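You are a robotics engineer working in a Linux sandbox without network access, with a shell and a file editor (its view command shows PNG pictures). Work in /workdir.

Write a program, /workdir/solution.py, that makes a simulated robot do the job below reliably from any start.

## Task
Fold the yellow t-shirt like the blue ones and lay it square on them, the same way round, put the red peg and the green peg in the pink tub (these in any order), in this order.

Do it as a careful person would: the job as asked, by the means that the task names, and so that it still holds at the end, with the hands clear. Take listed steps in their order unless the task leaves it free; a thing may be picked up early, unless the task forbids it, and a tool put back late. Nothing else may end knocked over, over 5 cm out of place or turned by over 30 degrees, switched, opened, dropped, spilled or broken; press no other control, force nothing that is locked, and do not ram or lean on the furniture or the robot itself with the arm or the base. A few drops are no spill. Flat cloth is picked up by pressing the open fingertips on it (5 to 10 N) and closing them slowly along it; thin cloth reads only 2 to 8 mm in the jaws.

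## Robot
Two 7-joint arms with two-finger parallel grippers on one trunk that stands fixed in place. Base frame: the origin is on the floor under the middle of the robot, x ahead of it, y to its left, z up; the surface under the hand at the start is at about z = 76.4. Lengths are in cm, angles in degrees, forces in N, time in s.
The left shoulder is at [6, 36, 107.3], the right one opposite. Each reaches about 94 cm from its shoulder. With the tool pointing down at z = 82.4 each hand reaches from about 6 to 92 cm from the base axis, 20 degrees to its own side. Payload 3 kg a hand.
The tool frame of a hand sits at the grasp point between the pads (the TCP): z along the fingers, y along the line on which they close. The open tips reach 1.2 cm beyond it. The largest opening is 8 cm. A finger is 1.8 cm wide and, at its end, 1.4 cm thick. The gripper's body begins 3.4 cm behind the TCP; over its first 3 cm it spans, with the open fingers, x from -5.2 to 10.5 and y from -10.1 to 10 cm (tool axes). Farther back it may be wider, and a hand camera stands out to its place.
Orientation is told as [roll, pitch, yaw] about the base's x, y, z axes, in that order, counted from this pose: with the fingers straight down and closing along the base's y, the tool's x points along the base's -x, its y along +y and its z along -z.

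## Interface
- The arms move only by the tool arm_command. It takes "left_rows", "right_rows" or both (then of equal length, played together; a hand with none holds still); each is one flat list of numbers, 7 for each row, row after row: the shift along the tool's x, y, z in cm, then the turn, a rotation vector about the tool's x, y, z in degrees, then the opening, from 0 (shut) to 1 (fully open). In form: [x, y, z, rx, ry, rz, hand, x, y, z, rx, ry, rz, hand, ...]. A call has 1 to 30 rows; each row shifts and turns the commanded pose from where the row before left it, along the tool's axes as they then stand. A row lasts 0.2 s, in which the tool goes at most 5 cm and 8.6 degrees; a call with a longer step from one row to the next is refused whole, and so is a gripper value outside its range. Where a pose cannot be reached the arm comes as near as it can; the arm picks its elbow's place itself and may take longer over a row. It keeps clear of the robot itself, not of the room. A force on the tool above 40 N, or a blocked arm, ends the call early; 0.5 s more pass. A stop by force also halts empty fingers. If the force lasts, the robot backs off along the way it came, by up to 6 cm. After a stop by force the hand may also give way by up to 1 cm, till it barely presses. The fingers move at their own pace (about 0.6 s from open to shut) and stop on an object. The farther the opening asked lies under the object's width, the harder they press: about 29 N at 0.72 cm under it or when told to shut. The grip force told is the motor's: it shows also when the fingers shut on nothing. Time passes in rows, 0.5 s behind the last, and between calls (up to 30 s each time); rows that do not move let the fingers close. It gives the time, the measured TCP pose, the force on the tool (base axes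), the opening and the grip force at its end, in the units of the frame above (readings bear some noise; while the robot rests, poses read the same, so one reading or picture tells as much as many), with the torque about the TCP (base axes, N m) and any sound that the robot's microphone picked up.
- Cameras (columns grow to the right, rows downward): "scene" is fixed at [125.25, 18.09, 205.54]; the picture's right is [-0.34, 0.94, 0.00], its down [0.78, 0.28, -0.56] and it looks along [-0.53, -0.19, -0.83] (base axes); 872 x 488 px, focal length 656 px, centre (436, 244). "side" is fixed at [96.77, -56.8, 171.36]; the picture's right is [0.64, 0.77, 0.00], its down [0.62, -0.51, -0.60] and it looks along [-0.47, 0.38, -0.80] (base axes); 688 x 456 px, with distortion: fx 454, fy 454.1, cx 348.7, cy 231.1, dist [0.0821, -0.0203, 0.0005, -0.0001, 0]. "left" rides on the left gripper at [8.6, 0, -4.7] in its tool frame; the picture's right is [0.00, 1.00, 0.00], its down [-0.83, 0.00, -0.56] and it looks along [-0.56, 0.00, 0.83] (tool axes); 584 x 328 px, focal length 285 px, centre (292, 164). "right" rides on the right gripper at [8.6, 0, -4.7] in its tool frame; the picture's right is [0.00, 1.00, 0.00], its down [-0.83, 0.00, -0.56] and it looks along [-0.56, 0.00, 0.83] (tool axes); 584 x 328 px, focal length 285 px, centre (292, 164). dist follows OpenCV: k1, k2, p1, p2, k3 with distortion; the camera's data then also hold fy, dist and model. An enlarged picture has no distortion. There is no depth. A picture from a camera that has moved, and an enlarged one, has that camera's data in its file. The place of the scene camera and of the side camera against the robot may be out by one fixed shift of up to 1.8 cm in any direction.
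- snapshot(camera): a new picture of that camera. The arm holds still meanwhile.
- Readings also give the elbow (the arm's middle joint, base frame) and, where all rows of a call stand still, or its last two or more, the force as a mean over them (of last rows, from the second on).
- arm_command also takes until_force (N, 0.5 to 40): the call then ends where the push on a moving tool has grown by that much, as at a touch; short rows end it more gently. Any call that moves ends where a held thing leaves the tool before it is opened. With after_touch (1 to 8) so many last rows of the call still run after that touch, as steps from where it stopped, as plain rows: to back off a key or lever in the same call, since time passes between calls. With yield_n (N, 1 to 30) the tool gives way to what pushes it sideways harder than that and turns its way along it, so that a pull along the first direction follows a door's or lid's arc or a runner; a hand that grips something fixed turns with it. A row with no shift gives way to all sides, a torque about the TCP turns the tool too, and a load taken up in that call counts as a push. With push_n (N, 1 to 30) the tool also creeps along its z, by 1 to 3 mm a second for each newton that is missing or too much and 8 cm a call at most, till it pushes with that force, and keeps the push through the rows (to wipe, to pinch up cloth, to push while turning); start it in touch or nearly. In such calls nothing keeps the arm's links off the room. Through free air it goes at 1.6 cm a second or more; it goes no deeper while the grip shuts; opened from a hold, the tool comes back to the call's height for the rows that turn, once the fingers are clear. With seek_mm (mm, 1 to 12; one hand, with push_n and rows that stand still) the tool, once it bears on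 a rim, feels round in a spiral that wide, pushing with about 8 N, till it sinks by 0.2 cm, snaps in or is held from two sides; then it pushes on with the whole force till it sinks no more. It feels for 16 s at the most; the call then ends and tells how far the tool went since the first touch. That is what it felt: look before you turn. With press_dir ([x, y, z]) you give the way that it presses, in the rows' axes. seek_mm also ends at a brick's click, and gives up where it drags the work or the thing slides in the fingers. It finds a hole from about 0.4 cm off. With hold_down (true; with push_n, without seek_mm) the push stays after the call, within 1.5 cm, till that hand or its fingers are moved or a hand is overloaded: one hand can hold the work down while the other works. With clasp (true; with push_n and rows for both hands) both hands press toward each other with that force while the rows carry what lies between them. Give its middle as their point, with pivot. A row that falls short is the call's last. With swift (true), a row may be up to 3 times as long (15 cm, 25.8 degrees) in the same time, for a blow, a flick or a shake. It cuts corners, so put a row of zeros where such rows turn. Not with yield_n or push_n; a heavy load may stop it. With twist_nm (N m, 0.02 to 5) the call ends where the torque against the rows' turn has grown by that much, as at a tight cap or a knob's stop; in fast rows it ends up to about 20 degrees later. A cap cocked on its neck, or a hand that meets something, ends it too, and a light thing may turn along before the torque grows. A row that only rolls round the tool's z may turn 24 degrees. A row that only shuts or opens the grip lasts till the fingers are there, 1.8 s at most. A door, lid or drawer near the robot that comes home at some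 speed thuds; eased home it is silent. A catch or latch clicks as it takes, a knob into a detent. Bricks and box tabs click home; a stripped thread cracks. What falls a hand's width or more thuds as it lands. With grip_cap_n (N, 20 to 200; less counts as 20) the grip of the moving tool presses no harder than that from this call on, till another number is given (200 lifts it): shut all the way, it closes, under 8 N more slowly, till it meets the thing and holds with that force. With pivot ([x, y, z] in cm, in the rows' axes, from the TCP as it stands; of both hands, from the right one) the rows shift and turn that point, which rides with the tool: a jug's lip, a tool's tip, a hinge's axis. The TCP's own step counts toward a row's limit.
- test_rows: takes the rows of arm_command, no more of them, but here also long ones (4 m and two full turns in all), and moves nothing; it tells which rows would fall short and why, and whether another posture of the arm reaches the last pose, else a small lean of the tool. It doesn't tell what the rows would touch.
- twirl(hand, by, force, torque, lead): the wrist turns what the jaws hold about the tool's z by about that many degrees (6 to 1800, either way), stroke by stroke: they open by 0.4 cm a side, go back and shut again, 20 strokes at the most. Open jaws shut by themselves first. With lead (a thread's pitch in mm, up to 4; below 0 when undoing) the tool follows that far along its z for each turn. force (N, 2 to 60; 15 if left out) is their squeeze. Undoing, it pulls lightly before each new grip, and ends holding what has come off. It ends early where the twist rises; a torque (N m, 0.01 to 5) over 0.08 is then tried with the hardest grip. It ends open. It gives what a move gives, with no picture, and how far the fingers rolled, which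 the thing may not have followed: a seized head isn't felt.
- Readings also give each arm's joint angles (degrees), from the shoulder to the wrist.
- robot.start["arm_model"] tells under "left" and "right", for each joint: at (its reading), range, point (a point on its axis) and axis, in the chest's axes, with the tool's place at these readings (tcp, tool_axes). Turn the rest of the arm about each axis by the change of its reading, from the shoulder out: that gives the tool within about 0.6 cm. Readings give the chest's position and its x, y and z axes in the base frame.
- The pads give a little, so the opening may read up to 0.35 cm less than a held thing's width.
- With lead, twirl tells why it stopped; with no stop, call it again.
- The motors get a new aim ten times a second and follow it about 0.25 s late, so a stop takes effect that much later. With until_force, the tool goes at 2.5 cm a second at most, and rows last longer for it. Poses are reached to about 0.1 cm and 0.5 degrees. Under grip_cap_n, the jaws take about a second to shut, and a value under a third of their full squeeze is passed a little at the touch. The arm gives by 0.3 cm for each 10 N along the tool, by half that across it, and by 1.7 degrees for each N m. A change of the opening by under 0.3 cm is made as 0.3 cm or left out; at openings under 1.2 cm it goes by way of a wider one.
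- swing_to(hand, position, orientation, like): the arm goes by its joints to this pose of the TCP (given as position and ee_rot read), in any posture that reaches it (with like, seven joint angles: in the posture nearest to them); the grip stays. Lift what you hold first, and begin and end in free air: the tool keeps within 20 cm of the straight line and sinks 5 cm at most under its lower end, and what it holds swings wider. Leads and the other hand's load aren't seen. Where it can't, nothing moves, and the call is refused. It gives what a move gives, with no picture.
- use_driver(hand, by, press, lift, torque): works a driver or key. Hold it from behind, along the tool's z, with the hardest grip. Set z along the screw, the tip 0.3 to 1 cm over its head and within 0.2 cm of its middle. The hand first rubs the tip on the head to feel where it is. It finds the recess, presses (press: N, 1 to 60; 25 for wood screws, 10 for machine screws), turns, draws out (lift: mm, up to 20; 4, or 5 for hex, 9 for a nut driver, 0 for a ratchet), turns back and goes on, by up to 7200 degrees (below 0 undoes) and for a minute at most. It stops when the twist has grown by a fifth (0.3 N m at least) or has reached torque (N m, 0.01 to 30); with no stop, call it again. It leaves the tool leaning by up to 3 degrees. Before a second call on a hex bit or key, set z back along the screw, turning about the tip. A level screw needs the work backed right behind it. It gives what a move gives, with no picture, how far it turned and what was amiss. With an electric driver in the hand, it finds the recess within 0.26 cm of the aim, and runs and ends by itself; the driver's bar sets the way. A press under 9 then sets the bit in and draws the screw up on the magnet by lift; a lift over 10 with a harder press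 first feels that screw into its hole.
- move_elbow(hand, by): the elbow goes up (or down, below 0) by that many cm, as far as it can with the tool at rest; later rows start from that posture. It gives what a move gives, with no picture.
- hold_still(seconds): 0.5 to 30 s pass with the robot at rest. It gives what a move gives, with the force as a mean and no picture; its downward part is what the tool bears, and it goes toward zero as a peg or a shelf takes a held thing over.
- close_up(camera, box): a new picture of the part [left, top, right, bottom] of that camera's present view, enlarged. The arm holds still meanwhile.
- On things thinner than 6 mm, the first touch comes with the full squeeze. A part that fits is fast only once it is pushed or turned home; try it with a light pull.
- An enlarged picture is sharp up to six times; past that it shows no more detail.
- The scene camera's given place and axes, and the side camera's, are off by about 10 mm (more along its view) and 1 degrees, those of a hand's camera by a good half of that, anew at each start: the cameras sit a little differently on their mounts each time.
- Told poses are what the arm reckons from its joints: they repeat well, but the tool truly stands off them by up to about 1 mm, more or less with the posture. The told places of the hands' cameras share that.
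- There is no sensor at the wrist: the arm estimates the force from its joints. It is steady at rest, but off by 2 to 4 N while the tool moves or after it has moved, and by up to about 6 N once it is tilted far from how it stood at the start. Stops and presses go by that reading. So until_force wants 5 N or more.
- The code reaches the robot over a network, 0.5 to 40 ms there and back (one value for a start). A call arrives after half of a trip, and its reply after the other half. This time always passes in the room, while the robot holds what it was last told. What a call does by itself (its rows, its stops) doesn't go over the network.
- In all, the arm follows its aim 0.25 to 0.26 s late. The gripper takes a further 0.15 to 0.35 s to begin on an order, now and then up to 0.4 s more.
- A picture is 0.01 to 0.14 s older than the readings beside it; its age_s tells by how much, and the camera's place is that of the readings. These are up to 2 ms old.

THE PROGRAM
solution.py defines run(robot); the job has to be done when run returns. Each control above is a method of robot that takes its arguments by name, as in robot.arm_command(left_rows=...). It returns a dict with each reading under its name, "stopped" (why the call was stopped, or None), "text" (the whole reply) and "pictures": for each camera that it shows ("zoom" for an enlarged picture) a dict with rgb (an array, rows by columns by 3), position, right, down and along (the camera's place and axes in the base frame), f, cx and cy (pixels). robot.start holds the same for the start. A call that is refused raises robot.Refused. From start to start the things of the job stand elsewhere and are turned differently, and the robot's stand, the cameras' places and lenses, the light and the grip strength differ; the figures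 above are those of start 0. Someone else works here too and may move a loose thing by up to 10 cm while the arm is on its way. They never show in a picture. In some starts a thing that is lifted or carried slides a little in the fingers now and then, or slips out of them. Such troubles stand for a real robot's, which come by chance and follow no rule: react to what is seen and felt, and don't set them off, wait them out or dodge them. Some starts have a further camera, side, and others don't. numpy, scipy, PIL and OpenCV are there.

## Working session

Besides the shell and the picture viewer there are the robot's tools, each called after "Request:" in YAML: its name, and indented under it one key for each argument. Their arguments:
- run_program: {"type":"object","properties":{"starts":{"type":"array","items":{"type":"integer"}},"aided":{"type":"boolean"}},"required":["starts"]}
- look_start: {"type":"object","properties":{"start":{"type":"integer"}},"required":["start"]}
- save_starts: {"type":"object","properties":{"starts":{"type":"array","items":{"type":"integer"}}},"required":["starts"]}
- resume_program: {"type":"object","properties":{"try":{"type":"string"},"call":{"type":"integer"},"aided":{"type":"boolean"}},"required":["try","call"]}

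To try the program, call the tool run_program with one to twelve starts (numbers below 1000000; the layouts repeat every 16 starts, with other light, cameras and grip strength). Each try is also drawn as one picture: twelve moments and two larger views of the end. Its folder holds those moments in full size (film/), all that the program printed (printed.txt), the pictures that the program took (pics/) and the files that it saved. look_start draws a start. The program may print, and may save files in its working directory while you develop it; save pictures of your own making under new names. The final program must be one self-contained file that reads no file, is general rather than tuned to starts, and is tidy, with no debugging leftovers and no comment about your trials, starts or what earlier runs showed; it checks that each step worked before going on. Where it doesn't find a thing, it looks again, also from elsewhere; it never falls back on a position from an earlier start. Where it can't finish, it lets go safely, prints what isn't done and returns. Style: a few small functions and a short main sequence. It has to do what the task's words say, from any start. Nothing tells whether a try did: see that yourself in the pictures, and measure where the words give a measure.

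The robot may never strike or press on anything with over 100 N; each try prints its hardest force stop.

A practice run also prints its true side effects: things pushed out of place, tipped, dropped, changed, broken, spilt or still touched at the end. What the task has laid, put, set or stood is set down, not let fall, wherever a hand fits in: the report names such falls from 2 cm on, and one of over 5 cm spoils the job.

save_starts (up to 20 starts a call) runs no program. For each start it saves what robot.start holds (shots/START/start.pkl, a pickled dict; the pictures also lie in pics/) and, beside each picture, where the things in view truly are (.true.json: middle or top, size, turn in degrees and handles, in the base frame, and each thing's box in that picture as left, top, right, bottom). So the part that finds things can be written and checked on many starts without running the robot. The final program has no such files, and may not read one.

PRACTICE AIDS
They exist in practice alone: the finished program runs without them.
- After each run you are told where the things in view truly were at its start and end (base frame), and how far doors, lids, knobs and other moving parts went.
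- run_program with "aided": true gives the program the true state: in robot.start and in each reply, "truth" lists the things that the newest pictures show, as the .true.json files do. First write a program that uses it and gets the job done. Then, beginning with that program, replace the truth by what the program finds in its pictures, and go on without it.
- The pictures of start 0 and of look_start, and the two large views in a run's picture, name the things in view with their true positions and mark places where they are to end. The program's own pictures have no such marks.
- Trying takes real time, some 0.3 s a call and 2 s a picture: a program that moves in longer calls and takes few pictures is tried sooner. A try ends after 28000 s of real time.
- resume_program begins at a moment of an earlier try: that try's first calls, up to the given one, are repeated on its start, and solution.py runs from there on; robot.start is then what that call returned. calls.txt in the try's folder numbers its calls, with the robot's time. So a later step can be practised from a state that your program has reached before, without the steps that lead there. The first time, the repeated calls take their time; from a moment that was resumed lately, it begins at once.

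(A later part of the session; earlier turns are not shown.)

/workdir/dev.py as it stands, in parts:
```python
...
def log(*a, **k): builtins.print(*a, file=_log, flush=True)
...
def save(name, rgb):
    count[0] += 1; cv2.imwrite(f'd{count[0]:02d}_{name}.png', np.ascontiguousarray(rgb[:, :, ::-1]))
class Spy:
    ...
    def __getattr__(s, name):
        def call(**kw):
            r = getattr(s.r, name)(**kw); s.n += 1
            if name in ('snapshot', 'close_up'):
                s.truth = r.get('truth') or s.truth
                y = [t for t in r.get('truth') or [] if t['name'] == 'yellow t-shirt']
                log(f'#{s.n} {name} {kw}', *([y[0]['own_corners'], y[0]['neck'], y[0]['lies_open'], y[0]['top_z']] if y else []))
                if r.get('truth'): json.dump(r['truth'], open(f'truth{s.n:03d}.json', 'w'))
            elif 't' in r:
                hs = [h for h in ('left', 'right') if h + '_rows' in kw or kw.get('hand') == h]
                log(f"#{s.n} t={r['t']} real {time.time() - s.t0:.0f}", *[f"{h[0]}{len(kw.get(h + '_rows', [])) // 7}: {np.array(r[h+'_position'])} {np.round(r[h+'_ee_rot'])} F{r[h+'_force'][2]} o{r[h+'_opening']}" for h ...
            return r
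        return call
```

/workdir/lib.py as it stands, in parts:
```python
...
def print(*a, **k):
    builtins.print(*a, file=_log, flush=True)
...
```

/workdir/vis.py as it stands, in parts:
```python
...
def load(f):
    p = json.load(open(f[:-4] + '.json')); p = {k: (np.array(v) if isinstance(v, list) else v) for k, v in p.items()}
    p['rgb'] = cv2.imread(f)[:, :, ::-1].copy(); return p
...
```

Request:
run_program:
  starts: [0,1,2,3,4,5,6,7,8,9]
  aided: true

```text
start 0: the program ran to its end; ended at 2 s after 84 calls; force stops 0; side effects: none; picture: runs/007_start0/film.png
truly, at the start (base frame, cm): yellow t-shirt middle [55.1, -58.7, 78.6], its own corners (two of the hem, then the upper outer ends) [[49.8, -60.3, 76.7], [55.6, -58.1, 76.6], [57.5, -65.2, 76.5], [52.3, -46.7, 76.6]], the middle of its top edge [60.1, -55.8, 76.6], 22% lying open; red peg middle [75.8, 27.3, 78.0], turned 8.0 degrees; pink tub top [73.7, 36.3, 77.6], turned -69.0 degrees; green peg middle [73.8, 19.5, 78.0], turned -11.0 degrees; folded blue t-shirt middle [54.6, 28.5, 80.3], turned -81.0 degrees; washing board middle [62.0, 29.0, 76.8], turned -82.0 degrees; folded blue t-shirt middle [54.8, 28.3, 78.2], turned -84.0 degrees; right tool box catch middle [78.8, -47.7, 89.6], turned to 0.0 degrees (shut 0.0, open 100.0); peg tub middle [73.7, 36.3, 79.2], turned -69.0 degrees
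truly, at the end (base frame, cm): yellow t-shirt middle [55.1, -58.7, 78.6], its own corners (two of the hem, then the upper outer ends) [[49.8, -60.3, 76.7], [55.6, -58.1, 76.6], [57.5, -65.2, 76.5], [52.3, -46.7, 76.6]], the middle of its top edge [60.1, -55.8, 76.6], 22% lying open; red peg middle [75.8, 27.3, 78.0], turned 8.0 degrees; pink tub top [73.7, 36.3, 77.6], turned -69.0 degrees; green peg middle [73.8, 19.5, 78.0], turned -11.0 degrees; folded blue t-shirt middle [54.6, 28.5, 80.3], turned -81.0 degrees; washing board middle [62.0, 29.0, 76.8], turned -82.0 degrees; folded blue t-shirt middle [54.8, 28.3, 78.2], turned -84.0 degrees; right tool box catch middle [78.8, -47.7, 89.6], turned to 0.0 degrees (shut 0.0, open 100.0); peg tub middle [73.7, 36.3, 79.2], turned -69.0 degrees
truly, parts that move: right tool box catch turns from 0 (shut) to 100 (open) degrees: 0 at the start, 0 to 0 on the way, 0 at the end

start 1: the program ran to its end; ended at 3 s after 84 calls; force stops 0; side effects: none; picture: runs/007_start1/film.png
truly, at the start (base frame, cm): yellow t-shirt middle [41.2, -52.5, 78.6], its own corners (two of the hem, then the upper outer ends) [[36.4, -55.3, 76.7], [41.5, -51.9, 76.6], [45.1, -58.3, 76.5], [35.6, -41.5, 76.6]], the middle of its top edge [45.4, -48.5, 76.6], 22% lying open; red peg middle [67.5, 37.1, 78.0], turned -156.0 degrees; pink tub top [64.0, 47.0, 77.6], turned -79.0 degrees; green peg middle [64.9, 27.5, 77.8], turned -86.0 degrees; right tool box catch middle [68.8, -37.7, 89.6], turned to 0.0 degrees (shut 0.0, open 100.0); folded blue t-shirt middle [44.6, 37.5, 80.3], turned -77.0 degrees; peg tub middle [64.0, 47.0, 79.2], turned -79.0 degrees; washing board middle [52.0, 38.5, 76.8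], turned -79.0 degrees; folded blue t-shirt middle [44.8, 37.3, 78.2], turned -80.0 degrees; tool box lid middle [80.0, -48.7, 93.0], turned to -0.0 degrees (shut 0.0, open 105.0); left tool box catch middle [91.2, -37.7, 89.6], turned to 0.0 degrees (shut 0.0, open 100.0); spray bottle trigger middle [101.7, -26.6, 98.9], turned to -0.0 degrees (shut 0.0, open 20.0); tool box middle [80.0, -49.0, 82.5], turned 180.0 degrees
truly, at the end (base frame, cm): yellow t-shirt middle [41.2, -52.5, 78.6], its own corners (two of the hem, then the upper outer ends) [[36.4, -55.3, 76.7], [41.5, -51.9, 76.6], [45.1, -58.3, 76.5], [35.6, -41.5, 76.6]], the middle of its top edge [45.4, -48.5, 76.6], 22% lying open; red peg middle [67.5, 37.1, 78.0], turned -156.0 degrees; pink tub top [64.0, 47.0, 77.6], turned -79.0 degrees; green peg middle [64.9, 27.5, 77.8], turned -86.0 degrees; right tool box catch middle [68.8, -37.7, 89.6], turned to 0.0 degrees (shut 0.0, open 100.0); folded blue t-shirt middle [44.6, 37.5, 80.3], turned -77.0 degrees; peg tub middle [64.0, 47.0, 79.2], turned -79.0 degrees; washing board middle [52.0, 38.5, 76.8], turned -79.0 degrees; folded blue t-shirt middle [44.8, 37.3, 78.2], turned -80.0 degrees; tool box lid middle [80.0, -48.7, 93.0], turned to -0.0 degrees (shut 0.0, open 105.0); left tool box catch middle [91.2, -37.7, 89.6], turned to 0.0 degrees (shut 0.0, open 100.0); spray bottle trigger middle [101.7, -26.6, 98.9], turned to -0.0 degrees (shut 0.0, open 20.0); tool box middle [80.0, -49.0, 82.5], turned 180.0 degrees
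truly, parts that move: right tool box catch turns from 0 (shut) to 100 (open) degrees: 0 at the start, 0 to 0 on the way, 0 at the end; tool box lid turns from 0 (shut) to 105 (open) degrees: -0 at the start, -0 to -0 on the way, -0 at the end; left tool box catch turns from 0 (shut) to 100 (open) degrees: 0 at the start, 0 to 0 on the way, 0 at the end; spray bottle trigger turns from 0 (shut) to 20 (open) degrees: -0 at the start, -0 to -0 on the way, -0 at the end

start 2: the program ran to its end; ended at 3 s after 84 calls; force stops 0; side effects: none; picture: runs/007_start2/film.png
truly, at the start (base frame, cm): yellow t-shirt middle [44.5, -51.7, 78.6], its own corners (two of the hem, then the upper outer ends) [[39.1, -53.0, 76.7], [45.1, -51.3, 76.6], [46.4, -58.5, 76.5], [42.7, -39.6, 76.5]], the middle of its top edge [49.8, -49.3, 76.6], 22% lying open; red peg middle [66.3, 21.3, 77.2], turned -9.0 degrees; pink tub top [65.5, 41.0, 77.6], turned -90.0 degrees; green peg middle [66.6, 32.0, 78.0], turned 145.0 degrees; right tool box catch middle [68.8, -37.7, 89.6], turned to 0.0 degrees (shut 0.0, open 100.0); folded blue t-shirt middle [44.6, 35.5, 80.3], turned -89.0 degrees; folded blue t-shirt middle [44.5, 34.7, 78.2], turned -91.0 degrees; washing board middle [52.0, 35.0, 76.8], turned -90.0 degrees; peg tub middle [65.5, 41.0, 79.2], turned -90.0 degrees; tool box lid middle [80.0, -48.7, 93.0], turned to -0.0 degrees (shut 0.0, open 105.0); left tool box catch middle [91.2, -37.7, 89.6], turned to 0.0 degrees (shut 0.0, open 100.0)
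truly, at the end (base frame, cm): yellow t-shirt middle [44.5, -51.7, 78.6], its own corners (two of the hem, then the upper outer ends) [[39.1, -53.0, 76.7], [45.1, -51.3, 76.6], [46.4, -58.5, 76.5], [42.7, -39.6, 76.5]], the middle of its top edge [49.8, -49.3, 76.6], 22% lying open; red peg middle [66.3, 21.3, 77.2], turned -9.0 degrees; pink tub top [65.5, 41.0, 77.6], turned -90.0 degrees; green peg middle [66.6, 32.0, 78.0], turned 145.0 degrees; right tool box catch middle [68.8, -37.7, 89.6], turned to 0.0 degrees (shut 0.0, open 100.0); folded blue t-shirt middle [44.6, 35.5, 80.3], turned -89.0 degrees; folded blue t-shirt middle [44.5, 34.7, 78.2], turned -91.0 degrees; washing board middle [52.0, 35.0, 76.8], turned -90.0 degrees; peg tub middle [65.5, 41.0, 79.2], turned -90.0 degrees; tool box lid middle [80.0, -48.7, 93.0], turned to -0.0 degrees (shut 0.0, open 105.0); left tool box catch middle [91.2, -37.7, 89.6], turned to 0.0 degrees (shut 0.0, open 100.0)
truly, parts that move: right tool box catch turns from 0 (shut) to 100 (open) degrees: 0 at the start, 0 to 0 on the way, 0 at the end; tool box lid turns from 0 (shut) to 105 (open) degrees: -0 at the start, -0 to -0 on the way, -0 at the end; left tool box catch turns from 0 (shut) to 100 (open) degrees: 0 at the start, 0 to 0 on the way, 0 at the end

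start 3: the program ran to its end; ended at 2 s after 84 calls; force stops 0; side effects: none; picture: runs/007_start3/film.png
truly, at the start (base frame, cm): yellow t-shirt middle [46.5, -57.2, 78.6], its own corners (two of the hem, then the upper outer ends) [[41.5, -59.7, 76.7], [46.9, -56.6, 76.6], [49.9, -63.3, 76.5], [41.8, -45.9, 76.6]], the middle of its top edge [51.0, -53.6, 76.6], 22% lying open; red peg middle [70.5, 26.5, 78.0], turned 0.0 degrees; pink tub top [70.5, 36.0, 77.6], turned -90.0 degrees; green peg middle [70.5, 21.5, 78.0], turned 0.0 degrees; folded blue t-shirt middle [49.6, 30.5, 80.3], turned -89.0 degrees; folded blue t-shirt middle [49.5, 29.7, 78.2], turned -91.0 degrees; washing board middle [57.0, 30.0, 76.8], turned -90.0 degrees; right tool box catch middle [73.8, -42.7, 89.6], turned to 0.0 degrees (shut 0.0, open 100.0); peg tub middle [70.5, 36.0, 79.2], turned -90.0 degrees
truly, at the end (base frame, cm): yellow t-shirt middle [46.5, -57.2, 78.6], its own corners (two of the hem, then the upper outer ends) [[41.5, -59.7, 76.7], [46.9, -56.6, 76.6], [49.9, -63.3, 76.5], [41.8, -45.9, 76.6]], the middle of its top edge [51.0, -53.6, 76.6], 22% lying open; red peg middle [70.5, 26.5, 78.0], turned 0.0 degrees; pink tub top [70.5, 36.0, 77.6], turned -90.0 degrees; green peg middle [70.5, 21.5, 78.0], turned 0.0 degrees; folded blue t-shirt middle [49.6, 30.5, 80.3], turned -89.0 degrees; folded blue t-shirt middle [49.5, 29.7, 78.2], turned -91.0 degrees; washing board middle [57.0, 30.0, 76.8], turned -90.0 degrees; right tool box catch middle [73.8, -42.7, 89.6], turned to 0.0 degrees (shut 0.0, open 100.0); peg tub middle [70.5, 36.0, 79.2], turned -90.0 degrees
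truly, parts that move: right tool box catch turns from 0 (shut) to 100 (open) degrees: 0 at the start, 0 to 0 on the way, 0 at the end

start 4: the program ran to its end; ended at 1 s after 84 calls; force stops 0; side effects: none; picture: runs/007_start4/film.png
truly, at the start (base frame, cm): yellow t-shirt middle [48.5, -46.5, 78.6], its own corners (two of the hem, then the upper outer ends) [[43.1, -47.9, 76.7], [49.0, -45.9, 76.6], [50.7, -53.1, 76.5], [46.1, -34.4, 76.6]], the middle of its top edge [53.6, -43.8, 76.6], 22% lying open; red peg middle [70.5, 36.5, 78.0], turned 0.0 degrees; pink tub top [70.5, 46.0, 77.6], turned -90.0 degrees; green peg middle [67.7, 31.0, 78.0], turned 91.0 degrees; right tool box catch middle [73.8, -32.7, 89.6], turned to 0.0 degrees (shut 0.0, open 100.0); folded blue t-shirt middle [49.6, 40.5, 80.3], turned -89.0 degrees; folded blue t-shirt middle [49.5, 39.7, 78.2], turned -91.0 degrees; washing board middle [57.0, 40.0, 76.8], turned -90.0 degrees; peg tub middle [70.5, 46.0, 79.2], turned -90.0 degrees; tool box lid middle [85.0, -43.7, 93.0], turned to -0.0 degrees (shut 0.0, open 105.0); left tool box catch middle [96.2, -32.7, 89.6], turned to 0.0 degrees (shut 0.0, open 100.0)
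truly, at the end (base frame, cm): yellow t-shirt middle [48.5, -46.5, 78.6], its own corners (two of the hem, then the upper outer ends) [[43.1, -47.9, 76.7], [49.0, -45.9, 76.6], [50.7, -53.1, 76.5], [46.1, -34.4, 76.6]], the middle of its top edge [53.6, -43.8, 76.6], 22% lying open; red peg middle [70.5, 36.5, 78.0], turned 0.0 degrees; pink tub top [70.5, 46.0, 77.6], turned -90.0 degrees; green peg middle [67.7, 31.0, 78.0], turned 91.0 degrees; right tool box catch middle [73.8, -32.7, 89.6], turned to 0.0 degrees (shut 0.0, open 100.0); folded blue t-shirt middle [49.6, 40.5, 80.3], turned -89.0 degrees; folded blue t-shirt middle [49.5, 39.7, 78.2], turned -91.0 degrees; washing board middle [57.0, 40.0, 76.8], turned -90.0 degrees; peg tub middle [70.5, 46.0, 79.2], turned -90.0 degrees; tool box lid middle [85.0, -43.7, 93.0], turned to -0.0 degrees (shut 0.0, open 105.0); left tool box catch middle [96.2, -32.7, 89.6], turned to 0.0 degrees (shut 0.0, open 100.0)
truly, parts that move: right tool box catch turns from 0 (shut) to 100 (open) degrees: 0 at the start, 0 to 0 on the way, 0 at the end; tool box lid turns from 0 (shut) to 105 (open) degrees: -0 at the start, -0 to -0 on the way, -0 at the end; left tool box catch turns from 0 (shut) to 100 (open) degrees: 0 at the start, 0 to 0 on the way, 0 at the end

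start 5: the program ran to its end; ended at 1 s after 84 calls; force stops 0; side effects: none; picture: runs/007_start5/film.png
truly, at the start (base frame, cm): yellow t-shirt middle [39.8, -40.8, 78.6], its own corners (two of the hem, then the upper outer ends) [[34.3, -41.7, 76.7], [40.3, -40.4, 76.6], [41.2, -47.7, 76.5], [38.7, -28.6, 76.6]], the middle of its top edge [45.2, -38.7, 76.6], 22% lying open; red peg middle [62.9, 33.4, 78.0], turned 90.0 degrees; pink tub top [60.5, 46.0, 77.6], turned -90.0 degrees; green peg middle [56.7, 27.1, 77.8], turned 51.0 degrees; right tool box catch middle [63.8, -32.7, 89.6], turned to 0.0 degrees (shut 0.0, open 100.0); left tool box catch middle [86.2, -32.7, 89.6], turned to 0.0 degrees (shut 0.0, open 100.0); peg tub middle [60.5, 46.0, 79.2], turned -90.0 degrees; tool box lid middle [75.0, -43.7, 93.0], turned to -0.0 degrees (shut 0.0, open 105.0); spray bottle trigger middle [96.7, -21.6, 98.9], turned to -0.0 degrees (shut 0.0, open 20.0); washing board middle [47.0, 40.0, 76.8], turned -90.0 degrees; folded blue t-shirt middle [39.6, 40.5, 80.3], turned -89.0 degrees; folded blue t-shirt middle [39.5, 39.7, 78.2], turned -91.0 degrees; tool box middle [75.0, -44.0, 82.5], turned 180.0 degrees; spray bottle middle [98.0, -25.0, 89.9], turned -70.0 degrees; sponge middle [98.0, -8.0, 78.0]
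truly, at the end (base frame, cm): yellow t-shirt middle [39.8, -40.8, 78.6], its own corners (two of the hem, then the upper outer ends) [[34.3, -41.7, 76.7], [40.3, -40.4, 76.6], [41.2, -47.7, 76.5], [38.7, -28.6, 76.6]], the middle of its top edge [45.2, -38.7, 76.6], 22% lying open; red peg middle [62.9, 33.4, 78.0], turned 90.0 degrees; pink tub top [60.5, 46.0, 77.6], turned -90.0 degrees; green peg middle [56.7, 27.1, 77.8], turned 51.0 degrees; right tool box catch middle [63.8, -32.7, 89.6], turned to 0.0 degrees (shut 0.0, open 100.0); left tool box catch middle [86.2, -32.7, 89.6], turned to 0.0 degrees (shut 0.0, open 100.0); peg tub middle [60.5, 46.0, 79.2], turned -90.0 degrees; tool box lid middle [75.0, -43.7, 93.0], turned to -0.0 degrees (shut 0.0, open 105.0); spray bottle trigger middle [96.7, -21.6, 98.9], turned to -0.0 degrees (shut 0.0, open 20.0); washing board middle [47.0, 40.0, 76.8], turned -90.0 degrees; folded blue t-shirt middle [39.6, 40.5, 80.3], turned -89.0 degrees; folded blue t-shirt middle [39.5, 39.7, 78.2], turned -91.0 degrees; tool box middle [75.0, -44.0, 82.5], turned 180.0 degrees; spray bottle middle [98.0, -25.0, 89.9], turned -70.0 degrees; sponge middle [98.0, -8.0, 78.0]
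truly, parts that move: right tool box catch turns from 0 (shut) to 100 (open) degrees: 0 at the start, 0 to 0 on the way, 0 at the end; left tool box catch turns from 0 (shut) to 100 (open) degrees: 0 at the start, 0 to 0 on the way, 0 at the end; tool box lid turns from 0 (shut) to 105 (open) degrees: -0 at the start, -0 to -0 on the way, -0 at the end; spray bottle trigger turns from 0 (shut) to 20 (open) degrees: -0 at the start, -0 to -0 on the way, -0 at the end

start 6: the program ran to its end; ended at 3 s after 84 calls; force stops 0; side effects: none; picture: runs/007_start6/film.png
truly, at the start (base frame, cm): yellow t-shirt middle [42.7, -48.7, 78.6], its own corners (two of the hem, then the upper outer ends) [[37.6, -51.1, 76.7], [43.1, -48.1, 76.6], [46.0, -54.9, 76.5], [38.2, -37.3, 76.5]], the middle of its top edge [47.2, -45.2, 76.6], 22% lying open; red peg middle [67.7, 25.5, 78.0], turned 72.0 degrees; pink tub top [65.6, 41.8, 77.6], turned -91.0 degrees; green peg middle [62.2, 22.8, 77.8], turned -115.0 degrees; right tool box catch middle [68.8, -37.7, 89.6], turned to 0.0 degrees (shut 0.0, open 100.0); folded blue t-shirt middle [44.6, 36.7, 80.3], turned -90.0 degrees; washing board middle [52.0, 36.0, 76.8], turned -91.0 degrees; folded blue t-shirt middle [44.5, 35.8, 78.2], turned -92.0 degrees; peg tub middle [65.6, 41.8, 79.2], turned -91.0 degrees; tool box lid middle [80.0, -48.7, 93.0], turned to -0.0 degrees (shut 0.0, open 105.0)
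truly, at the end (base frame, cm): yellow t-shirt middle [42.7, -48.7, 78.6], its own corners (two of the hem, then the upper outer ends) [[37.6, -51.1, 76.7], [43.1, -48.1, 76.6], [46.0, -54.9, 76.5], [38.2, -37.3, 76.5]], the middle of its top edge [47.2, -45.2, 76.6], 22% lying open; red peg middle [67.7, 25.5, 78.0], turned 72.0 degrees; pink tub top [65.6, 41.8, 77.6], turned -91.0 degrees; green peg middle [62.2, 22.8, 77.8], turned -115.0 degrees; right tool box catch middle [68.8, -37.7, 89.6], turned to 0.0 degrees (shut 0.0, open 100.0); folded blue t-shirt middle [44.6, 36.7, 80.3], turned -90.0 degrees; washing board middle [52.0, 36.0, 76.8], turned -91.0 degrees; folded blue t-shirt middle [44.5, 35.8, 78.2], turned -92.0 degrees; peg tub middle [65.6, 41.8, 79.2], turned -91.0 degrees; tool box lid middle [80.0, -48.7, 93.0], turned to -0.0 degrees (shut 0.0, open 105.0)
truly, parts that move: right tool box catch turns from 0 (shut) to 100 (open) degrees: 0 at the start, 0 to 0 on the way, 0 at the end; tool box lid turns from 0 (shut) to 105 (open) degrees: -0 at the start, -0 to -0 on the way, -0 at the end

start 7: the program ran to its end; ended at 3 s after 84 calls; force stops 0; side effects: none; picture: runs/007_start7/film.png
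truly, at the start (base frame, cm): yellow t-shirt middle [40.6, -86.6, 78.6], its own corners (two of the hem, then the upper outer ends) [[35.1, -87.7, 76.7], [41.2, -86.2, 76.6], [42.3, -93.4, 76.5], [39.2, -74.4, 76.6]], the middle of its top edge [45.9, -84.3, 76.6], 22% lying open; red peg middle [60.5, -3.5, 78.0], turned 0.0 degrees; pink tub top [60.5, 6.0, 77.6], turned -90.0 degrees; green peg middle [62.7, -11.1, 78.0], turned 56.0 degrees; folded blue t-shirt middle [39.6, 0.5, 80.3], turned -89.0 degrees; folded blue t-shirt middle [39.5, -0.3, 78.2], turned -91.0 degrees; washing board middle [47.0, 0.0, 76.8], turned -90.0 degrees; peg tub middle [60.5, 6.0, 79.2], turned -90.0 degrees; right tool box catch middle [63.8, -72.7, 89.6], turned to 0.0 degrees (shut 0.0, open 100.0)
truly, at the end (base frame, cm): yellow t-shirt middle [40.6, -86.6, 78.6], its own corners (two of the hem, then the upper outer ends) [[35.1, -87.7, 76.7], [41.2, -86.2, 76.6], [42.3, -93.4, 76.5], [39.2, -74.4, 76.6]], the middle of its top edge [45.9, -84.3, 76.6], 22% lying open; red peg middle [60.5, -3.5, 78.0], turned 0.0 degrees; pink tub top [60.5, 6.0, 77.6], turned -90.0 degrees; green peg middle [62.7, -11.1, 78.0], turned 56.0 degrees; folded blue t-shirt middle [39.6, 0.5, 80.3], turned -89.0 degrees; folded blue t-shirt middle [39.5, -0.3, 78.2], turned -91.0 degrees; washing board middle [47.0, 0.0, 76.8], turned -90.0 degrees; peg tub middle [60.5, 6.0, 79.2], turned -90.0 degrees; right tool box catch middle [63.8, -72.7, 89.6], turned to 0.0 degrees (shut 0.0, open 100.0)
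truly, parts that move: right tool box catch turns from 0 (shut) to 100 (open) degrees: 0 at the start, 0 to 0 on the way, 0 at the end

start 8: the program ran to its end; ended at 2 s after 84 calls; force stops 0; side effects: none; picture: runs/007_start8/film.png
truly, at the start (base frame, cm): yellow t-shirt middle [48.7, -39.2, 78.6], its own corners (two of the hem, then the upper outer ends) [[43.3, -40.5, 76.7], [49.3, -38.8, 76.6], [50.6, -46.0, 76.5], [46.9, -27.1, 76.6]], the middle of its top edge [54.0, -36.8, 76.6], 22% lying open; red peg middle [72.7, 34.6, 78.0], turned 154.0 degrees; pink tub top [70.3, 44.2, 77.6], turned -89.0 degrees; green peg middle [70.0, 27.1, 78.0], turned 154.0 degrees; right tool box catch middle [73.8, -32.7, 89.6], turned to 0.0 degrees (shut 0.0, open 100.0); folded blue t-shirt middle [49.5, 38.3, 80.3], turned -88.0 degrees; folded blue t-shirt middle [49.5, 37.6, 78.2], turned -90.0 degrees; washing board middle [56.9, 38.0, 76.8], turned -89.0 degrees; tool box lid middle [85.0, -43.7, 93.0], turned to -0.0 degrees (shut 0.0, open 105.0); peg tub middle [70.3, 44.2, 79.2], turned -89.0 degrees; left tool box catch middle [96.2, -32.7, 89.6], turned to 0.0 degrees (shut 0.0, open 100.0); tool box middle [85.0, -44.0, 82.5], turned 180.0 degrees
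truly, at the end (base frame, cm): yellow t-shirt middle [48.7, -39.2, 78.6], its own corners (two of the hem, then the upper outer ends) [[43.3, -40.5, 76.7], [49.3, -38.8, 76.6], [50.6, -46.0, 76.5], [46.9, -27.1, 76.6]], the middle of its top edge [54.0, -36.8, 76.6], 22% lying open; red peg middle [72.7, 34.6, 78.0], turned 154.0 degrees; pink tub top [70.3, 44.2, 77.6], turned -89.0 degrees; green peg middle [70.0, 27.1, 78.0], turned 154.0 degrees; right tool box catch middle [73.8, -32.7, 89.6], turned to 0.0 degrees (shut 0.0, open 100.0); folded blue t-shirt middle [49.5, 38.3, 80.3], turned -88.0 degrees; folded blue t-shirt middle [49.5, 37.6, 78.2], turned -90.0 degrees; washing board middle [56.9, 38.0, 76.8], turned -89.0 degrees; tool box lid middle [85.0, -43.7, 93.0], turned to -0.0 degrees (shut 0.0, open 105.0); peg tub middle [70.3, 44.2, 79.2], turned -89.0 degrees; left tool box catch middle [96.2, -32.7, 89.6], turned to 0.0 degrees (shut 0.0, open 100.0); tool box middle [85.0, -44.0, 82.5], turned 180.0 degrees
truly, parts that move: right tool box catch turns from 0 (shut) to 100 (open) degrees: 0 at the start, 0 to 0 on the way, 0 at the end; tool box lid turns from 0 (shut) to 105 (open) degrees: -0 at the start, -0 to -0 on the way, -0 at the end; left tool box catch turns from 0 (shut) to 100 (open) degrees: 0 at the start, 0 to 0 on the way, 0 at the end

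start 9: the program ran to its end; ended at 1 s after 84 calls; force stops 0; side effects: none; picture: runs/007_start9/film.png
truly, at the start (base frame, cm): yellow t-shirt middle [37.5, -42.7, 78.6], its own corners (two of the hem, then the upper outer ends) [[32.0, -43.2, 76.7], [38.1, -42.3, 76.6], [38.4, -49.7, 76.5], [37.3, -30.4, 76.6]], the middle of its top edge [43.0, -41.0, 76.6], 22% lying open; red peg middle [62.2, 35.0, 78.0], turned 179.0 degrees; pink tub top [60.5, 46.0, 77.6], turned -90.0 degrees; green peg middle [55.8, 30.2, 78.0], turned 102.0 degrees; right tool box catch middle [63.8, -32.7, 89.6], turned to 0.0 degrees (shut 0.0, open 100.0); peg tub middle [60.5, 46.0, 79.2], turned -90.0 degrees; washing board middle [47.0, 40.0, 76.8], turned -90.0 degrees; folded blue t-shirt middle [39.6, 40.5, 80.3], turned -89.0 degrees; folded blue t-shirt middle [39.5, 39.7, 78.2], turned -91.0 degrees; tool box lid middle [75.0, -43.7, 93.0], turned to -0.0 degrees (shut 0.0, open 105.0); left tool box catch middle [86.2, -32.7, 89.6], turned to 0.0 degrees (shut 0.0, open 100.0); tool box middle [75.0, -44.0, 82.5], turned 180.0 degrees; spray bottle trigger middle [96.7, -21.6, 98.9], turned to -0.0 degrees (shut 0.0, open 20.0)
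truly, at the end (base frame, cm): yellow t-shirt middle [37.5, -42.7, 78.6], its own corners (two of the hem, then the upper outer ends) [[32.0, -43.2, 76.7], [38.1, -42.3, 76.6], [38.4, -49.7, 76.5], [37.3, -30.4, 76.6]], the middle of its top edge [43.0, -41.0, 76.6], 22% lying open; red peg middle [62.2, 35.0, 78.0], turned 179.0 degrees; pink tub top [60.5, 46.0, 77.6], turned -90.0 degrees; green peg middle [55.8, 30.2, 78.0], turned 102.0 degrees; right tool box catch middle [63.8, -32.7, 89.6], turned to 0.0 degrees (shut 0.0, open 100.0); peg tub middle [60.5, 46.0, 79.2], turned -90.0 degrees; washing board middle [47.0, 40.0, 76.8], turned -90.0 degrees; folded blue t-shirt middle [39.6, 40.5, 80.3], turned -89.0 degrees; folded blue t-shirt middle [39.5, 39.7, 78.2], turned -91.0 degrees; tool box lid middle [75.0, -43.7, 93.0], turned to -0.0 degrees (shut 0.0, open 105.0); left tool box catch middle [86.2, -32.7, 89.6], turned to 0.0 degrees (shut 0.0, open 100.0); tool box middle [75.0, -44.0, 82.5], turned 180.0 degrees; spray bottle trigger middle [96.7, -21.6, 98.9], turned to -0.0 degrees (shut 0.0, open 20.0)
truly, parts that move: right tool box catch turns from 0 (shut) to 100 (open) degrees: 0 at the start, 0 to 0 on the way, 0 at the end; tool box lid turns from 0 (shut) to 105 (open) degrees: -0 at the start, -0 to -0 on the way, -0 at the end; left tool box catch turns from 0 (shut) to 100 (open) degrees: 0 at the start, 0 to 0 on the way, 0 at the end; spray bottle trigger turns from 0 (shut) to 20 (open) degrees: -0 at the start, -0 to -0 on the way, -0 at the end
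```

```bash
cd /workdir; python3 - <<'EOF'
import json, glob
R = sum([json.load(open(f)) for f in glob.glob('runs/007_*/res.json')], [])
def code(t): return '.' if t.startswith('every') else 'O' if 'other arm' in t else 'B' if 'body' in t else 'S' if 'stretched' in t else 'J' if 'joint' in t else '?'
D = {(tuple(c), p, h, a): (code(t), l) for c, p, h, a, t, l in R}
for c in sorted({k[0] for k in D}, key=lambda c: (-c[1], c[0])):
    print(c, *[' '.join(''.join(D[c, p, h, a][0] for a in (0, 15, 30)) for p in (0, 30, 60, 90, 120, 150, 180)) + '  | ' for h in (1.5, 42)], [D[c, p, 1.5, 0][1][0] for p in (30, 60, 90, 120, 150)])
print({t[:170] for *_, t, l in R if code(t) in '?J'}.pop())
EOF
```

```text
(35, -5) ... ..J .JJ ... ... ... ...  |  ... ... ... ... ... ... ...  |  [0, 0, 0, 0, 0]
(50, -5) ... ... ... ... ... ... ...  |  ... ... ... ... ... ... O..  |  [0, 0, 0, 0, 0]
(65, -5) ... ... ... ... ... ... O..  |  O.. ... ... ... ... ... OO.  |  [4, 0, 0, 0, 0]
(78, -5) OSS SSS ... ... ... O.. OOS  |  OOO ..S ... ... ... O.. OOO  |  [60, 24, 0, 0, 0]
(35, -20) JJB JJJ BJJ ... ... ... ..O  |  ... ... ... ... ... ... O.O  |  [0, 0, 0, 0, 0]
(50, -20) ... ... ... ... ... ... O..  |  ... ... ... ... ... ... OOO  |  [0, 0, 0, 0, 0]
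(65, -20) SOS ... ... ... ... ... O..  |  OOS ... ... ... ... O.. OOO  |  [36, 8, 0, 0, 0]
(78, -20) OOS SSS JSS ... ... O.. OOO  |  OOS SSS ... ... ... O.. OOO  |  [60, 60, 24, 8, 4]
(32, -32) OJJ BJJ OJJ ... ... BBO OOO  |  ..J ... ... ... ... ... OOO  |  [0, 0, 0, 0, 0]
(42, -32) JJB JJJ ... ... ... ... ..O  |  ... ... ... ... ... O.. OOO  |  [2, 0, 0, 0, 0]
(52, -32) OSS ... ... ... ... ... O..  |  ..S ... ... ... ... O.O OOO  |  [24, 2, 0, 0, 0]
(60, -32) OSS S.. ... ... ... ... ..O  |  OSS ... ... ... ... ... OOO  |  [60, 20, 0, 0, 0]
(32, -40) OOJ BBB BO. ... ... OOO OOO  |  ..J ... ... ... ... ... OOO  |  [6, 0, 0, 0, 0]
(42, -40) OSB .JJ ... ... ... ... .OO  |  ..S ... ... ... ... ..O OOO  |  [24, 2, 0, 0, 0]
(52, -40) SSS SJS ... ... ... ... ...  |  SSS ... ... ... ... .OO OOO  |  [60, 22, 4, 0, 2]
(60, -40) SSS SSS ... ... ... ... ...  |  SSS SSS ... ... ... ..O OOO  |  [60, 60, 20, 10, 14]
(32, -48) SBO BJJ ... ... ..B OOO OOO  |  .SS ... ... ... ... ..O .OO  |  [36, 8, 0, 0, 6]
(42, -48) OSS SSS ... ... ... ... .BO  |  SSS ... ... ... ... .OO .OO  |  [60, 26, 8, 4, 14]
(52, -48) SSS SSS SJ. ... ... ... SJJ  |  SSS SSS ... ... ... .OO .OO  |  [60, 60, 26, 18, 28]
(60, -48) SSS SSS SSS .J. ... .JJ SSJ  |  SSS SSS SSS ... ... .OO OOO  |  [60, 60, 60, 46, 60]
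right hand would fall short: row 3, 4, 5 (row 3: joint 2, 4 at its end (1 is at the shoulder); short by 2.8 cm and 9.0 degrees; no clear posture reaches the last pose fro
```

```bash
cd /workdir; cat > core.py <<'EOF'
import cv2
import numpy as np
from scipy import ndimage
from scipy.optimize import least_squares
from scipy.spatial.transform import Rotation
from dev import log, save

HANDS = ("left", "right")
SIDE = {"left": 1, "right": -1}
OTHER = {"left": "right", "right": "left"}
SHOULDER = {hand: np.array([6.0, 36.0 * SIDE[hand], 107.3]) for hand in HANDS}
CAMERA = np.array([8.6, 0, -4.7])
TABLE = 76.4
TIP = 1.2
CELL = 0.25
ORIGIN = np.array([10.0, -110.0])
GRID = ORIGIN + CELL * np.stack(np.mgrid[:380, :800], -1)
HALF = np.array([(0, 1.7), (2.7, 1.3), (5.2, 0), (14.1, 4.6), (25.3, 11.4), (20.8, 19.8), (16.6, 18.7), (15.5, 41), (0, 41)])
OUTLINE = np.vstack([HALF, HALF[-2:0:-1] * (-1, 1)])
norm = np.linalg.norm


class Trouble(Exception):
    """A step did not work out."""


def unit(v):
    return np.asarray(v, float) / (norm(v) + 1e-9)
def heading(v):
    return np.degrees(np.arctan2(v[1], v[0]))
def toward(a):
    return np.array([np.cos(np.radians(a)), np.sin(np.radians(a))])
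def wrap(a, period=360):
    return (a + period / 2) % period - period / 2
def tilt(lean):
    return Rotation.from_rotvec([lean[1], -lean[0], 0], degrees=True).as_matrix()
def axes(p):
    return tilt(p[4:]) @ Rotation.from_euler("z", p[3], degrees=True).as_matrix() @ np.diag([-1.0, 1.0, -1.0])
def mid_yaw(hand, xy):
    return heading(xy[:2] - SHOULDER[hand][:2]) - 45 * SIDE[hand]
def near_yaw(hand, xy, yaw, period=360):
    return mid_yaw(hand, xy) + wrap(yaw - mid_yaw(hand, xy), period)
def pose(xy, height, yaw, lean=(0, 0)):
    return np.array([xy[0], xy[1], TABLE + height, yaw, *lean], float)
def raised(p, height):
    return np.array([*p[:2], TABLE + height, *p[3:]])
def stretch(hand, p):
    fingers = axes(p)[:, 2]
    flange = p[:3] - SHOULDER[hand] - 21 * fingers
    return norm(flange - 8.8 * unit(flange - (flange @ fingers) * fingers))
def eased(hand, p, most=60, along=None):
    out = unit(p[:2] - SHOULDER[hand][:2])
    out = out if along is None else along * np.sign(along @ out)
    for lean in range(0, most + 1, 2):
        q = p + [0, 0, 0, 0, *(lean * out)]
        if stretch(hand, q) < 69:
            break
    return q
def row(a, b, grip):
    R = axes(a)
    return [*(R.T @ (b - a)[:3]), *Rotation.from_matrix(R.T @ axes(b)).as_rotvec(degrees=True), grip]
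def parked(hand):
    return pose((38, 42 * SIDE[hand]), 36, -70 * SIDE[hand])


class Arms:
    def __init__(self, robot):
        self.robot, self.state = robot, robot.start
        self.grip = {h: 0.0 if self.opening(h) < 1.2 else min(1.0, self.opening(h) / 8) for h in HANDS}
        self.mount = {h: np.zeros(6) for h in HANDS}
    def opening(self, hand):
        return self.state[hand + "_opening"]
    def pose(self, hand):
        R = Rotation.from_euler("xyz", self.state[hand + "_ee_rot"], degrees=True).as_matrix()
        lean = -unit(R[:2, 2]) * np.degrees(np.arccos(min(1, R[2, 2])))
        position = np.array(self.state[hand + "_position"])
        return np.array([*position, near_yaw(hand, position, heading((tilt(lean).T @ R)[:, 0])), *lean])
    def rows(self, legs, coarse=False):
        hands = [h for h in HANDS if any(h in leg for leg in legs)]
        now, grip, rows = {h: self.pose(h) for h in hands}, dict(self.grip), {h: [] for h in hands}
        for leg in legs:
            goal = {h: leg.get(h, now[h]) for h in hands}
            step, turn = (400, 60) if coarse else (leg.get("step", 4.8), 7.8)
            n = 1 + int(max(max(norm((goal[h] - now[h])[:3]) / step, norm((goal[h] - now[h])[3:]) / turn) for h in hands))
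            for h in hands:
                grip[h] = leg.get("grip", grip[h]) if h in leg else grip[h]
                path = np.linspace(now[h], goal[h], n + 1)
                rows[h] += [row(a, b, grip[h]) for a, b in zip(path, path[1:])]
            now = goal
        return rows, now
    def reaches(self, legs):
        rows = {h + "_rows": np.ravel(r).tolist() for h, r in self.rows(legs, coarse=True)[0].items()}
        try:
            text = self.robot.test_rows(**rows)["text"]
        except self.robot.Refused as e:
            text = f"short {e}"
        if "short" in text: log("   test:", text[:200])
        return "short" not in text
    def send(self, rows, **options):
        for first in range(0, len(next(iter(rows.values()))), 30):
            flat = {h + "_rows": np.ravel(r[first:first + 30]).tolist() for h, r in rows.items()}
            self.state = self.robot.arm_command(**flat, **options)
            self.grip.update({h: flat[h + "_rows"][-1] for h in rows})
            if self.state["stopped"] or "out of reach" in self.state["text"]:
                return False
        return True
    def follow(self, legs, **options):
        rows, goal = self.rows(legs)
        self.send(rows, **options)
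        if not options and any(norm((self.pose(h) - goal[h])[:3]) > 2 for h in goal):
            raise Trouble(self.state["stopped"] or "a pose was out of reach")
    def jaws(self, hands, opening, **options):
        return self.send({h: [[0] * 6 + [opening / 8]] for h in hands}, **options)
    def clear(self):
        return {h: raised(self.pose(h), max(14, self.pose(h)[2] - TABLE)) for h in HANDS}
    def picture(self, hand):
        return corrected(self.robot.snapshot(camera=hand)["pictures"][hand], self.mount[hand])
    def look(self, hand, xy, height):
        self.follow([self.clear(), {hand: view_pose(hand, xy, height), OTHER[hand]: parked(OTHER[hand]), "grip": 1}])
        return self.picture(hand)


def view_pose(hand, xy, height, turn=0, lean=29):
    yaw = np.clip(near_yaw(hand, xy, 180 + turn + 0.0) if False else (turn - 180) * SIDE[hand], mid_yaw(hand, xy) - 160, mid_yaw(hand, xy) + 160)
    p = pose(xy, height, yaw, -lean * toward(yaw))
    p[:3] -= axes(p) @ CAMERA
    return p
def project(p, P):
    d = P - p["position"]
    z = np.maximum(d @ p["along"], 1e-3)
    return np.stack([p["cx"] + p["f"] * (d @ p["right"]) / z, p["cy"] + p["f"] * (d @ p["down"]) / z], -1)
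def lifted(xy, height):
    return np.insert(np.asarray(xy, float), 2, TABLE + height, axis=-1)
def plan_view(p, h=0.3, fingers=True):
    uv = project(p, lifted(GRID, h)).astype(np.float32) - 0.5
    rgb = p["rgb"].copy()
    if fingers:
        rgb[266:, 90:195] = rgb[266:, 390:495] = 0
    return cv2.remap(rgb, uv[..., 0], uv[..., 1], cv2.INTER_LINEAR)
def hsv(rgb):
    return np.moveaxis(cv2.cvtColor(cv2.GaussianBlur(rgb, (0, 0), 0.8).astype(np.float32) / 255, cv2.COLOR_RGB2HSV), -1, 0)
def largest(mask, clean=3):
    mask = cv2.morphologyEx(mask.astype(np.uint8), cv2.MORPH_OPEN, np.ones((clean, clean)))
    n, labels, stats, _ = cv2.connectedComponentsWithStats(mask)
    return ndimage.binary_fill_holes(labels == 1 + np.argmax(stats[1:, 4])) if n > 1 else mask > 0
def yellow(rgb):
    h, s, v = hsv(rgb)
    return largest((h > 31) & (h < 58) & (s * h / 60 / (1.001 - s) > 0.85) & (v > 0.1))
def blue(rgb):
    h, s, v = hsv(rgb)
    return largest((h > 180) & (h < 212) & (s > 0.33) & (v > 0.12))
def cell(xy):
    return np.round((np.asarray(xy) - ORIGIN) / CELL).astype(int)
def placed(points, shirt):
    """Shirt coordinates (across, down from the neck) to the table; shirt is (x, y, heading of the collar)."""
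    points = np.asarray(points, float)
    return shirt[:2] + points[..., :1] * toward(shirt[2] + 90) - points[..., 1:] * toward(shirt[2])
def local(points, shirt):
    return (points - shirt[:2]) @ np.column_stack([toward(shirt[2] + 90), -toward(shirt[2])])
def depth(mask):
    inside = mask.astype(np.uint8)
    d = cv2.distanceTransform(inside, cv2.DIST_L2, 5) - cv2.distanceTransform(1 - inside, cv2.DIST_L2, 5)
    return CELL * (d - 0.5 * np.sign(d))
def sample(field, xy):
    return ndimage.map_coordinates(field, np.moveaxis((np.atleast_2d(xy) - ORIGIN) / CELL, -1, 0), order=1, mode="nearest")
RIM = np.vstack([np.linspace(a, b, int(norm(b - a)), endpoint=False) for a, b in zip(OUTLINE, np.roll(OUTLINE, -1, 0))])
def match(mask, top, bottom):
    """Score and pose of the part of the outline between two distances from the neck."""
    k = 2; res = CELL * k
    r0, c0 = np.maximum(np.argwhere(mask).min(0) - 80, 0); r1, c1 = np.argwhere(mask).max(0) + 80
    small = cv2.resize(mask[r0:r1, c0:c1].astype(np.float32), None, fx=1 / k, fy=1 / k, interpolation=cv2.INTER_AREA)
    mid = (top + bottom) / 2; n = 60 if bottom - top > 30 else 44
    half = 15 if bottom < 20 else 19
    shape = np.zeros((2 * n + 1, 2 * n + 1), np.uint8)
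    cv2.fillPoly(shape, [np.round(((OUTLINE - (0, mid)) / res + n) * 16).astype(np.int32)], 1, shift=4)
    d = (ndimage.distance_transform_edt(shape) - ndimage.distance_transform_edt(1 - shape)) * res
    v, u = (np.mgrid[:2 * n + 1, :2 * n + 1] - n) * res; v = v + mid
    w = np.where(d > 0, np.where(d < 2.5, 1, .15), np.where(d > -2.5, -1., 0)) * (v > top) * (v < bottom) * (abs(u) < half)
    w = np.where(w > 0, w / w[w > 0].sum(), w / -w[w < 0].sum()).astype(np.float32)
    best = (-1,)
    for a in range(0, 360, 4):
        M = cv2.getRotationMatrix2D((n, n), a + 180, 1)
        sc = cv2.filter2D(small, -1, cv2.warpAffine(w, M, w.shape), borderType=cv2.BORDER_CONSTANT)
        _, s, _, (c, r) = cv2.minMaxLoc(sc)
        if s > best[0]:
            centre = ORIGIN + CELL * (np.array([r0, c0]) + k * np.array([r, c]) + (k - 1) / 2)
            best = (s, np.array([*(centre + mid * toward(a)), a]))
    field, rim = depth(mask), RIM[(RIM[:, 1] > top) & (RIM[:, 1] < bottom) & (abs(RIM[:, 0]) < half)]
    return best[0], least_squares(lambda s: sample(field, placed(rim, s)), best[1], loss="soft_l1", f_scale=0.4, diff_step=1e-4).x
def show(name, rgb, mask=None, polys=(), pts=(), centre=None):
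    im = rgb.copy()
    if mask is not None:
        cv2.drawContours(im, cv2.findContours(mask.astype(np.uint8), 0, 1)[0], -1, (0, 255, 0), 1)
        if centre is None and mask.any(): centre = GRID[mask].mean(0)
    for p in polys: cv2.polylines(im, [cell(p)[:, ::-1].astype(np.int32)], True, (0, 0, 255), 1)
    for p in pts: cv2.circle(im, tuple(int(v) for v in cell(p[:2])[::-1]), 3, (255, 0, 0), -1)
    if centre is not None:
        r, c = cell(centre); im = np.pad(im, ((150, 150), (150, 150), (0, 0)))[r + 30:r + 270, c + 10:c + 290]
    save(name, im)

def corrected(p, mount):
    B = np.column_stack([p["right"], p["down"], p["along"]])
    C = B @ Rotation.from_rotvec(mount[3:], degrees=True).as_matrix()
    return {**p, "position": p["position"] + B @ mount[:3], "right": C[:, 0], "down": C[:, 1], "along": C[:, 2]}
def on_plane(p, uv, h=0.0):
    uv = np.asarray(uv, float)
    ray = p["along"] + (uv[..., :1] - p["cx"]) / p["f"] * p["right"] + (uv[..., 1:] - p["cy"]) / p["f"] * p["down"]
    return (p["position"] + ray * (TABLE + h - p["position"][2]) / ray[..., 2:])[..., :2]
def pattern(p):
    rgb = plan_view(p, 0)
    grey = np.log(rgb[..., 1].astype(np.float32) + 8)
    h, s, v = hsv(rgb)
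    cloth = cv2.morphologyEx(((s < 0.33) & (v > 0.25)).astype(np.uint8), cv2.MORPH_CLOSE, np.ones((15, 15)))
    fine = cv2.GaussianBlur(grey, (0, 0), 1) - cv2.GaussianBlur(grey, (0, 0), 5)
    return fine, cv2.erode(cloth & (rgb.max(2) > 0), np.ones((19, 19)))
def calibrate(pictures):
    views, ties = [pattern(p) for p in pictures], []
    for a in range(len(views)):
        for b in range(a):
            both = views[a][1] & views[b][1]
            corners = cv2.goodFeaturesToTrack(views[a][0], 70, 0.003, 12, mask=both)
            for c, r in ([] if corners is None else corners[:, 0].astype(int)):
                window = views[b][0][max(r - 21, 0):r + 22, max(c - 21, 0):c + 22]
                if window.shape != (43, 43): continue
                fit = cv2.matchTemplate(window, views[a][0][r - 9:r + 10, c - 9:c + 10], cv2.TM_CCOEFF_NORMED)
                _, score, _, spot = cv2.minMaxLoc(cv2.resize(fit, None, fx=5, fy=5, interpolation=cv2.INTER_CUBIC))
                if score > 0.7:
                    moved = GRID[r, c] + CELL * ((np.array(spot[::-1]) - 2) / 5 - 12)
                    ties.append((a, b, *project(pictures[a], lifted(GRID[r, c], 0)), *project(pictures[b], lifted(moved, 0))))
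    ties = np.array(ties)
    def misfit(mount):
        cameras, errors = [corrected(p, mount) for p in pictures], [0.5 * mount]
        for a, b in np.unique(ties[:, :2], axis=0).astype(int):
            pair = ties[(ties[:, 0] == a) & (ties[:, 1] == b)]
            errors.append((project(cameras[b], lifted(on_plane(cameras[a], pair[:, 2:4]), 0)) - pair[:, 4:]).ravel())
        return np.concatenate(errors)
    mount = least_squares(misfit, np.zeros(6), loss="soft_l1", f_scale=0.6).x
    mount = least_squares(misfit, mount, loss="cauchy", f_scale=0.6).x
    log("calib", np.round(mount, 2).tolist(), len(ties), np.median(abs(misfit(0 * mount))), np.median(abs(misfit(mount))))
    return mount
def calibrate_cameras(arms, spots):
    pictures = {h: [] for h in spots}
    for height, turn, lean in ((60, 0, 29), (32, 20, 30), (26, 70, 4), (32, 130, 30)):
        aim = {h: spots[h] + height * np.tan(np.radians(29 - lean)) * -toward((turn - 180) * SIDE[h]) for h in spots}
        arms.follow([{**{h: view_pose(h, aim[h], height, turn, lean) for h in spots}, "grip": 1}])
        for h in spots:
            pictures[h].append(arms.picture(h))
    arms.mount.update({h: calibrate(pictures[h]) for h in spots})


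def hover(p, height):
    """The pose drawn back along the fingers until it is so high."""
    fingers = axes(p)[:, 2]
    return p + [*(fingers * (TABLE + height - p[2]) / fingers[2]), 0, 0, 0]
def approach(arms, spots, bite, thick):
    above = {h: eased(h, hover(p, 11)) for h, p in spots.items()}
    rest = {h: parked(h) for h in HANDS if h not in spots}
    return [arms.clear(), {**rest, **above, "grip": bite / 8}, {h: hover(p, TIP + thick + 0.9) for h, p in spots.items()}]
def pinch(arms, spots, bite=3.4, thick=1.2, drift=None, n=6):
    arms.follow(approach(arms, spots, bite, thick))
    rows = {}
    for h, p in spots.items():
        slide = axes(p).T @ np.append((0, 0) if drift is None else drift[h], 0) / n
        rows[h] = [[0, 0, 0.3, 0, 0, 0, bite / 8]] * int(1 + thick) + [[0, 0, 0, 0, 0, 0, bite / 8]] * 3
        rows[h] += [[*slide[:2], 0.02, 0, 0, 0, g / 8] for g in np.linspace(bite, 0, n + 1)[1:]]
    arms.send(rows, push_n=7)
    if any(arms.opening(h) < 0.1 for h in spots):
        raise Trouble("a pinch took no cloth")
def pair(a, b, height, apart=12):
    """Poses of both hands at the ends of a line, cameras outward."""
    line = heading(a - b)
    line = 90 + wrap(line - 90)
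    return {"left": pose(a, height, line - 180, -apart * toward(line)), "right": pose(b, height, line, apart * toward(line))}
def abreast(centre, span, height, line=90):
    ends = pair(centre + span / 2 * toward(line), centre - span / 2 * toward(line), height)
    return {h: eased(h, p) for h, p in ends.items()}
EOF
sed -i 's/np.clip(near_yaw(hand, xy, 180 + turn + 0.0) if False else (turn - 180) \* SIDE\[hand\],/np.clip((turn - 180) * SIDE[hand],/' core.py
python3 - <<'EOF'
import re
s = open('/workdir/dev.py').read()
s = s.replace("if (':' not in l[:24] or 'sound' in l or 'short' in l) and 'joints allow' not in l]", "if (':' not in l[:24] or 'sound' in l or 'short' in l) and l.strip() and 'joints allow' not in l]")
s = s.replace("for l in r['text'].split('\\n')", "for l in __import__('re').sub(r'(left|right) joints allow[^]]*]', '', r['text']).split('\\n')")
open('/workdir/dev.py','w').write(s)
EOF
cat > solution.py <<'EOF'
import sys; sys.path.insert(0, '/workdir')
from core import *
import dev
def see(arms, c, name, h=56):
    rgb = plan_view(arms.look('right', c, h)); m = yellow(rgb); show(name, rgb, m); return rgb, m
def fold(arms, hand, a, b, across, thick=.4, bite=3.0):
    d = unit(b - a); L = norm(b - a)
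    yaw = near_yaw(hand, a, heading(d) + 90, 180) if across else near_yaw(hand, a, heading(d))
    pinch(arms, {hand: pose(a, 1.5, yaw)}, bite, thick, {hand: d * bite / 2} if across else None)
    a = arms.pose(hand)[:2]; L = norm(b - a); lean = 22 if across else 35
    arms.follow([{hand: pose(a + f * (b - a), 1.5 + hh, yaw, -lean * min(1, 1.5 * f) * d), 'step': 2.5} for f, hh in ((.15, .25 * L), (.5, .42 * L), (.85, .25 * L + .5), (1, 1.6))])
    arms.picture('scene') if False else arms.robot.snapshot(camera='scene')
    arms.jaws([hand], 3)
def run(robot):
    robot = dev.Spy(robot); arms = Arms(robot); c = np.array([55., -11])
    calibrate_cameras(arms, {'right': np.array([78., -12]) - (14, 18), 'left': np.array([50., 62])})
    rgb, m = see(arms, c, 'a')
    s, shirt = match(m, 28, 44); log(s, shirt)
    P = sorted(placed([(-12.8, 38.1), (12.8, 38.1)], shirt), key=lambda p: -p[1]); span = norm(P[0] - P[1])
    pinch(arms, pair(*P, 1.5), thick=.4)
    arms.follow([{h: raised(arms.pose(h), 20) for h in HANDS}, abreast(np.array([50., -11]), span, 46), abreast(np.array([74., -11]), span, 43)])
    robot.snapshot(camera='scene')
    arms.follow([abreast(np.array([72., -11]), span, 38), {**abreast(np.array([38., -11]), span, 2.6), 'step': 4}])
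    arms.jaws(HANDS, 3.4)
    rgb, m = see(arms, c, 'b')
    s, shirt = match(m, -3, 44); log(s, shirt); show('fit', rgb, m, [placed(OUTLINE, shirt)])
    if s < .8: return
    side = np.sign(toward(shirt[2] + 90)[1])
    r, l = np.array([-side, 1]), np.array([side, 1])
    fold(arms, 'right', placed(r * (20, 15), shirt), placed(r * (1, 15), shirt) * 1, True)
    see(arms, c, 'sleeve_r')
    fold(arms, 'left', placed(l * (14.2, 38), shirt), placed(l * (3, 38), shirt), False)
    see(arms, c, 'hem_l')
EOF
```

```text
(no output)
```

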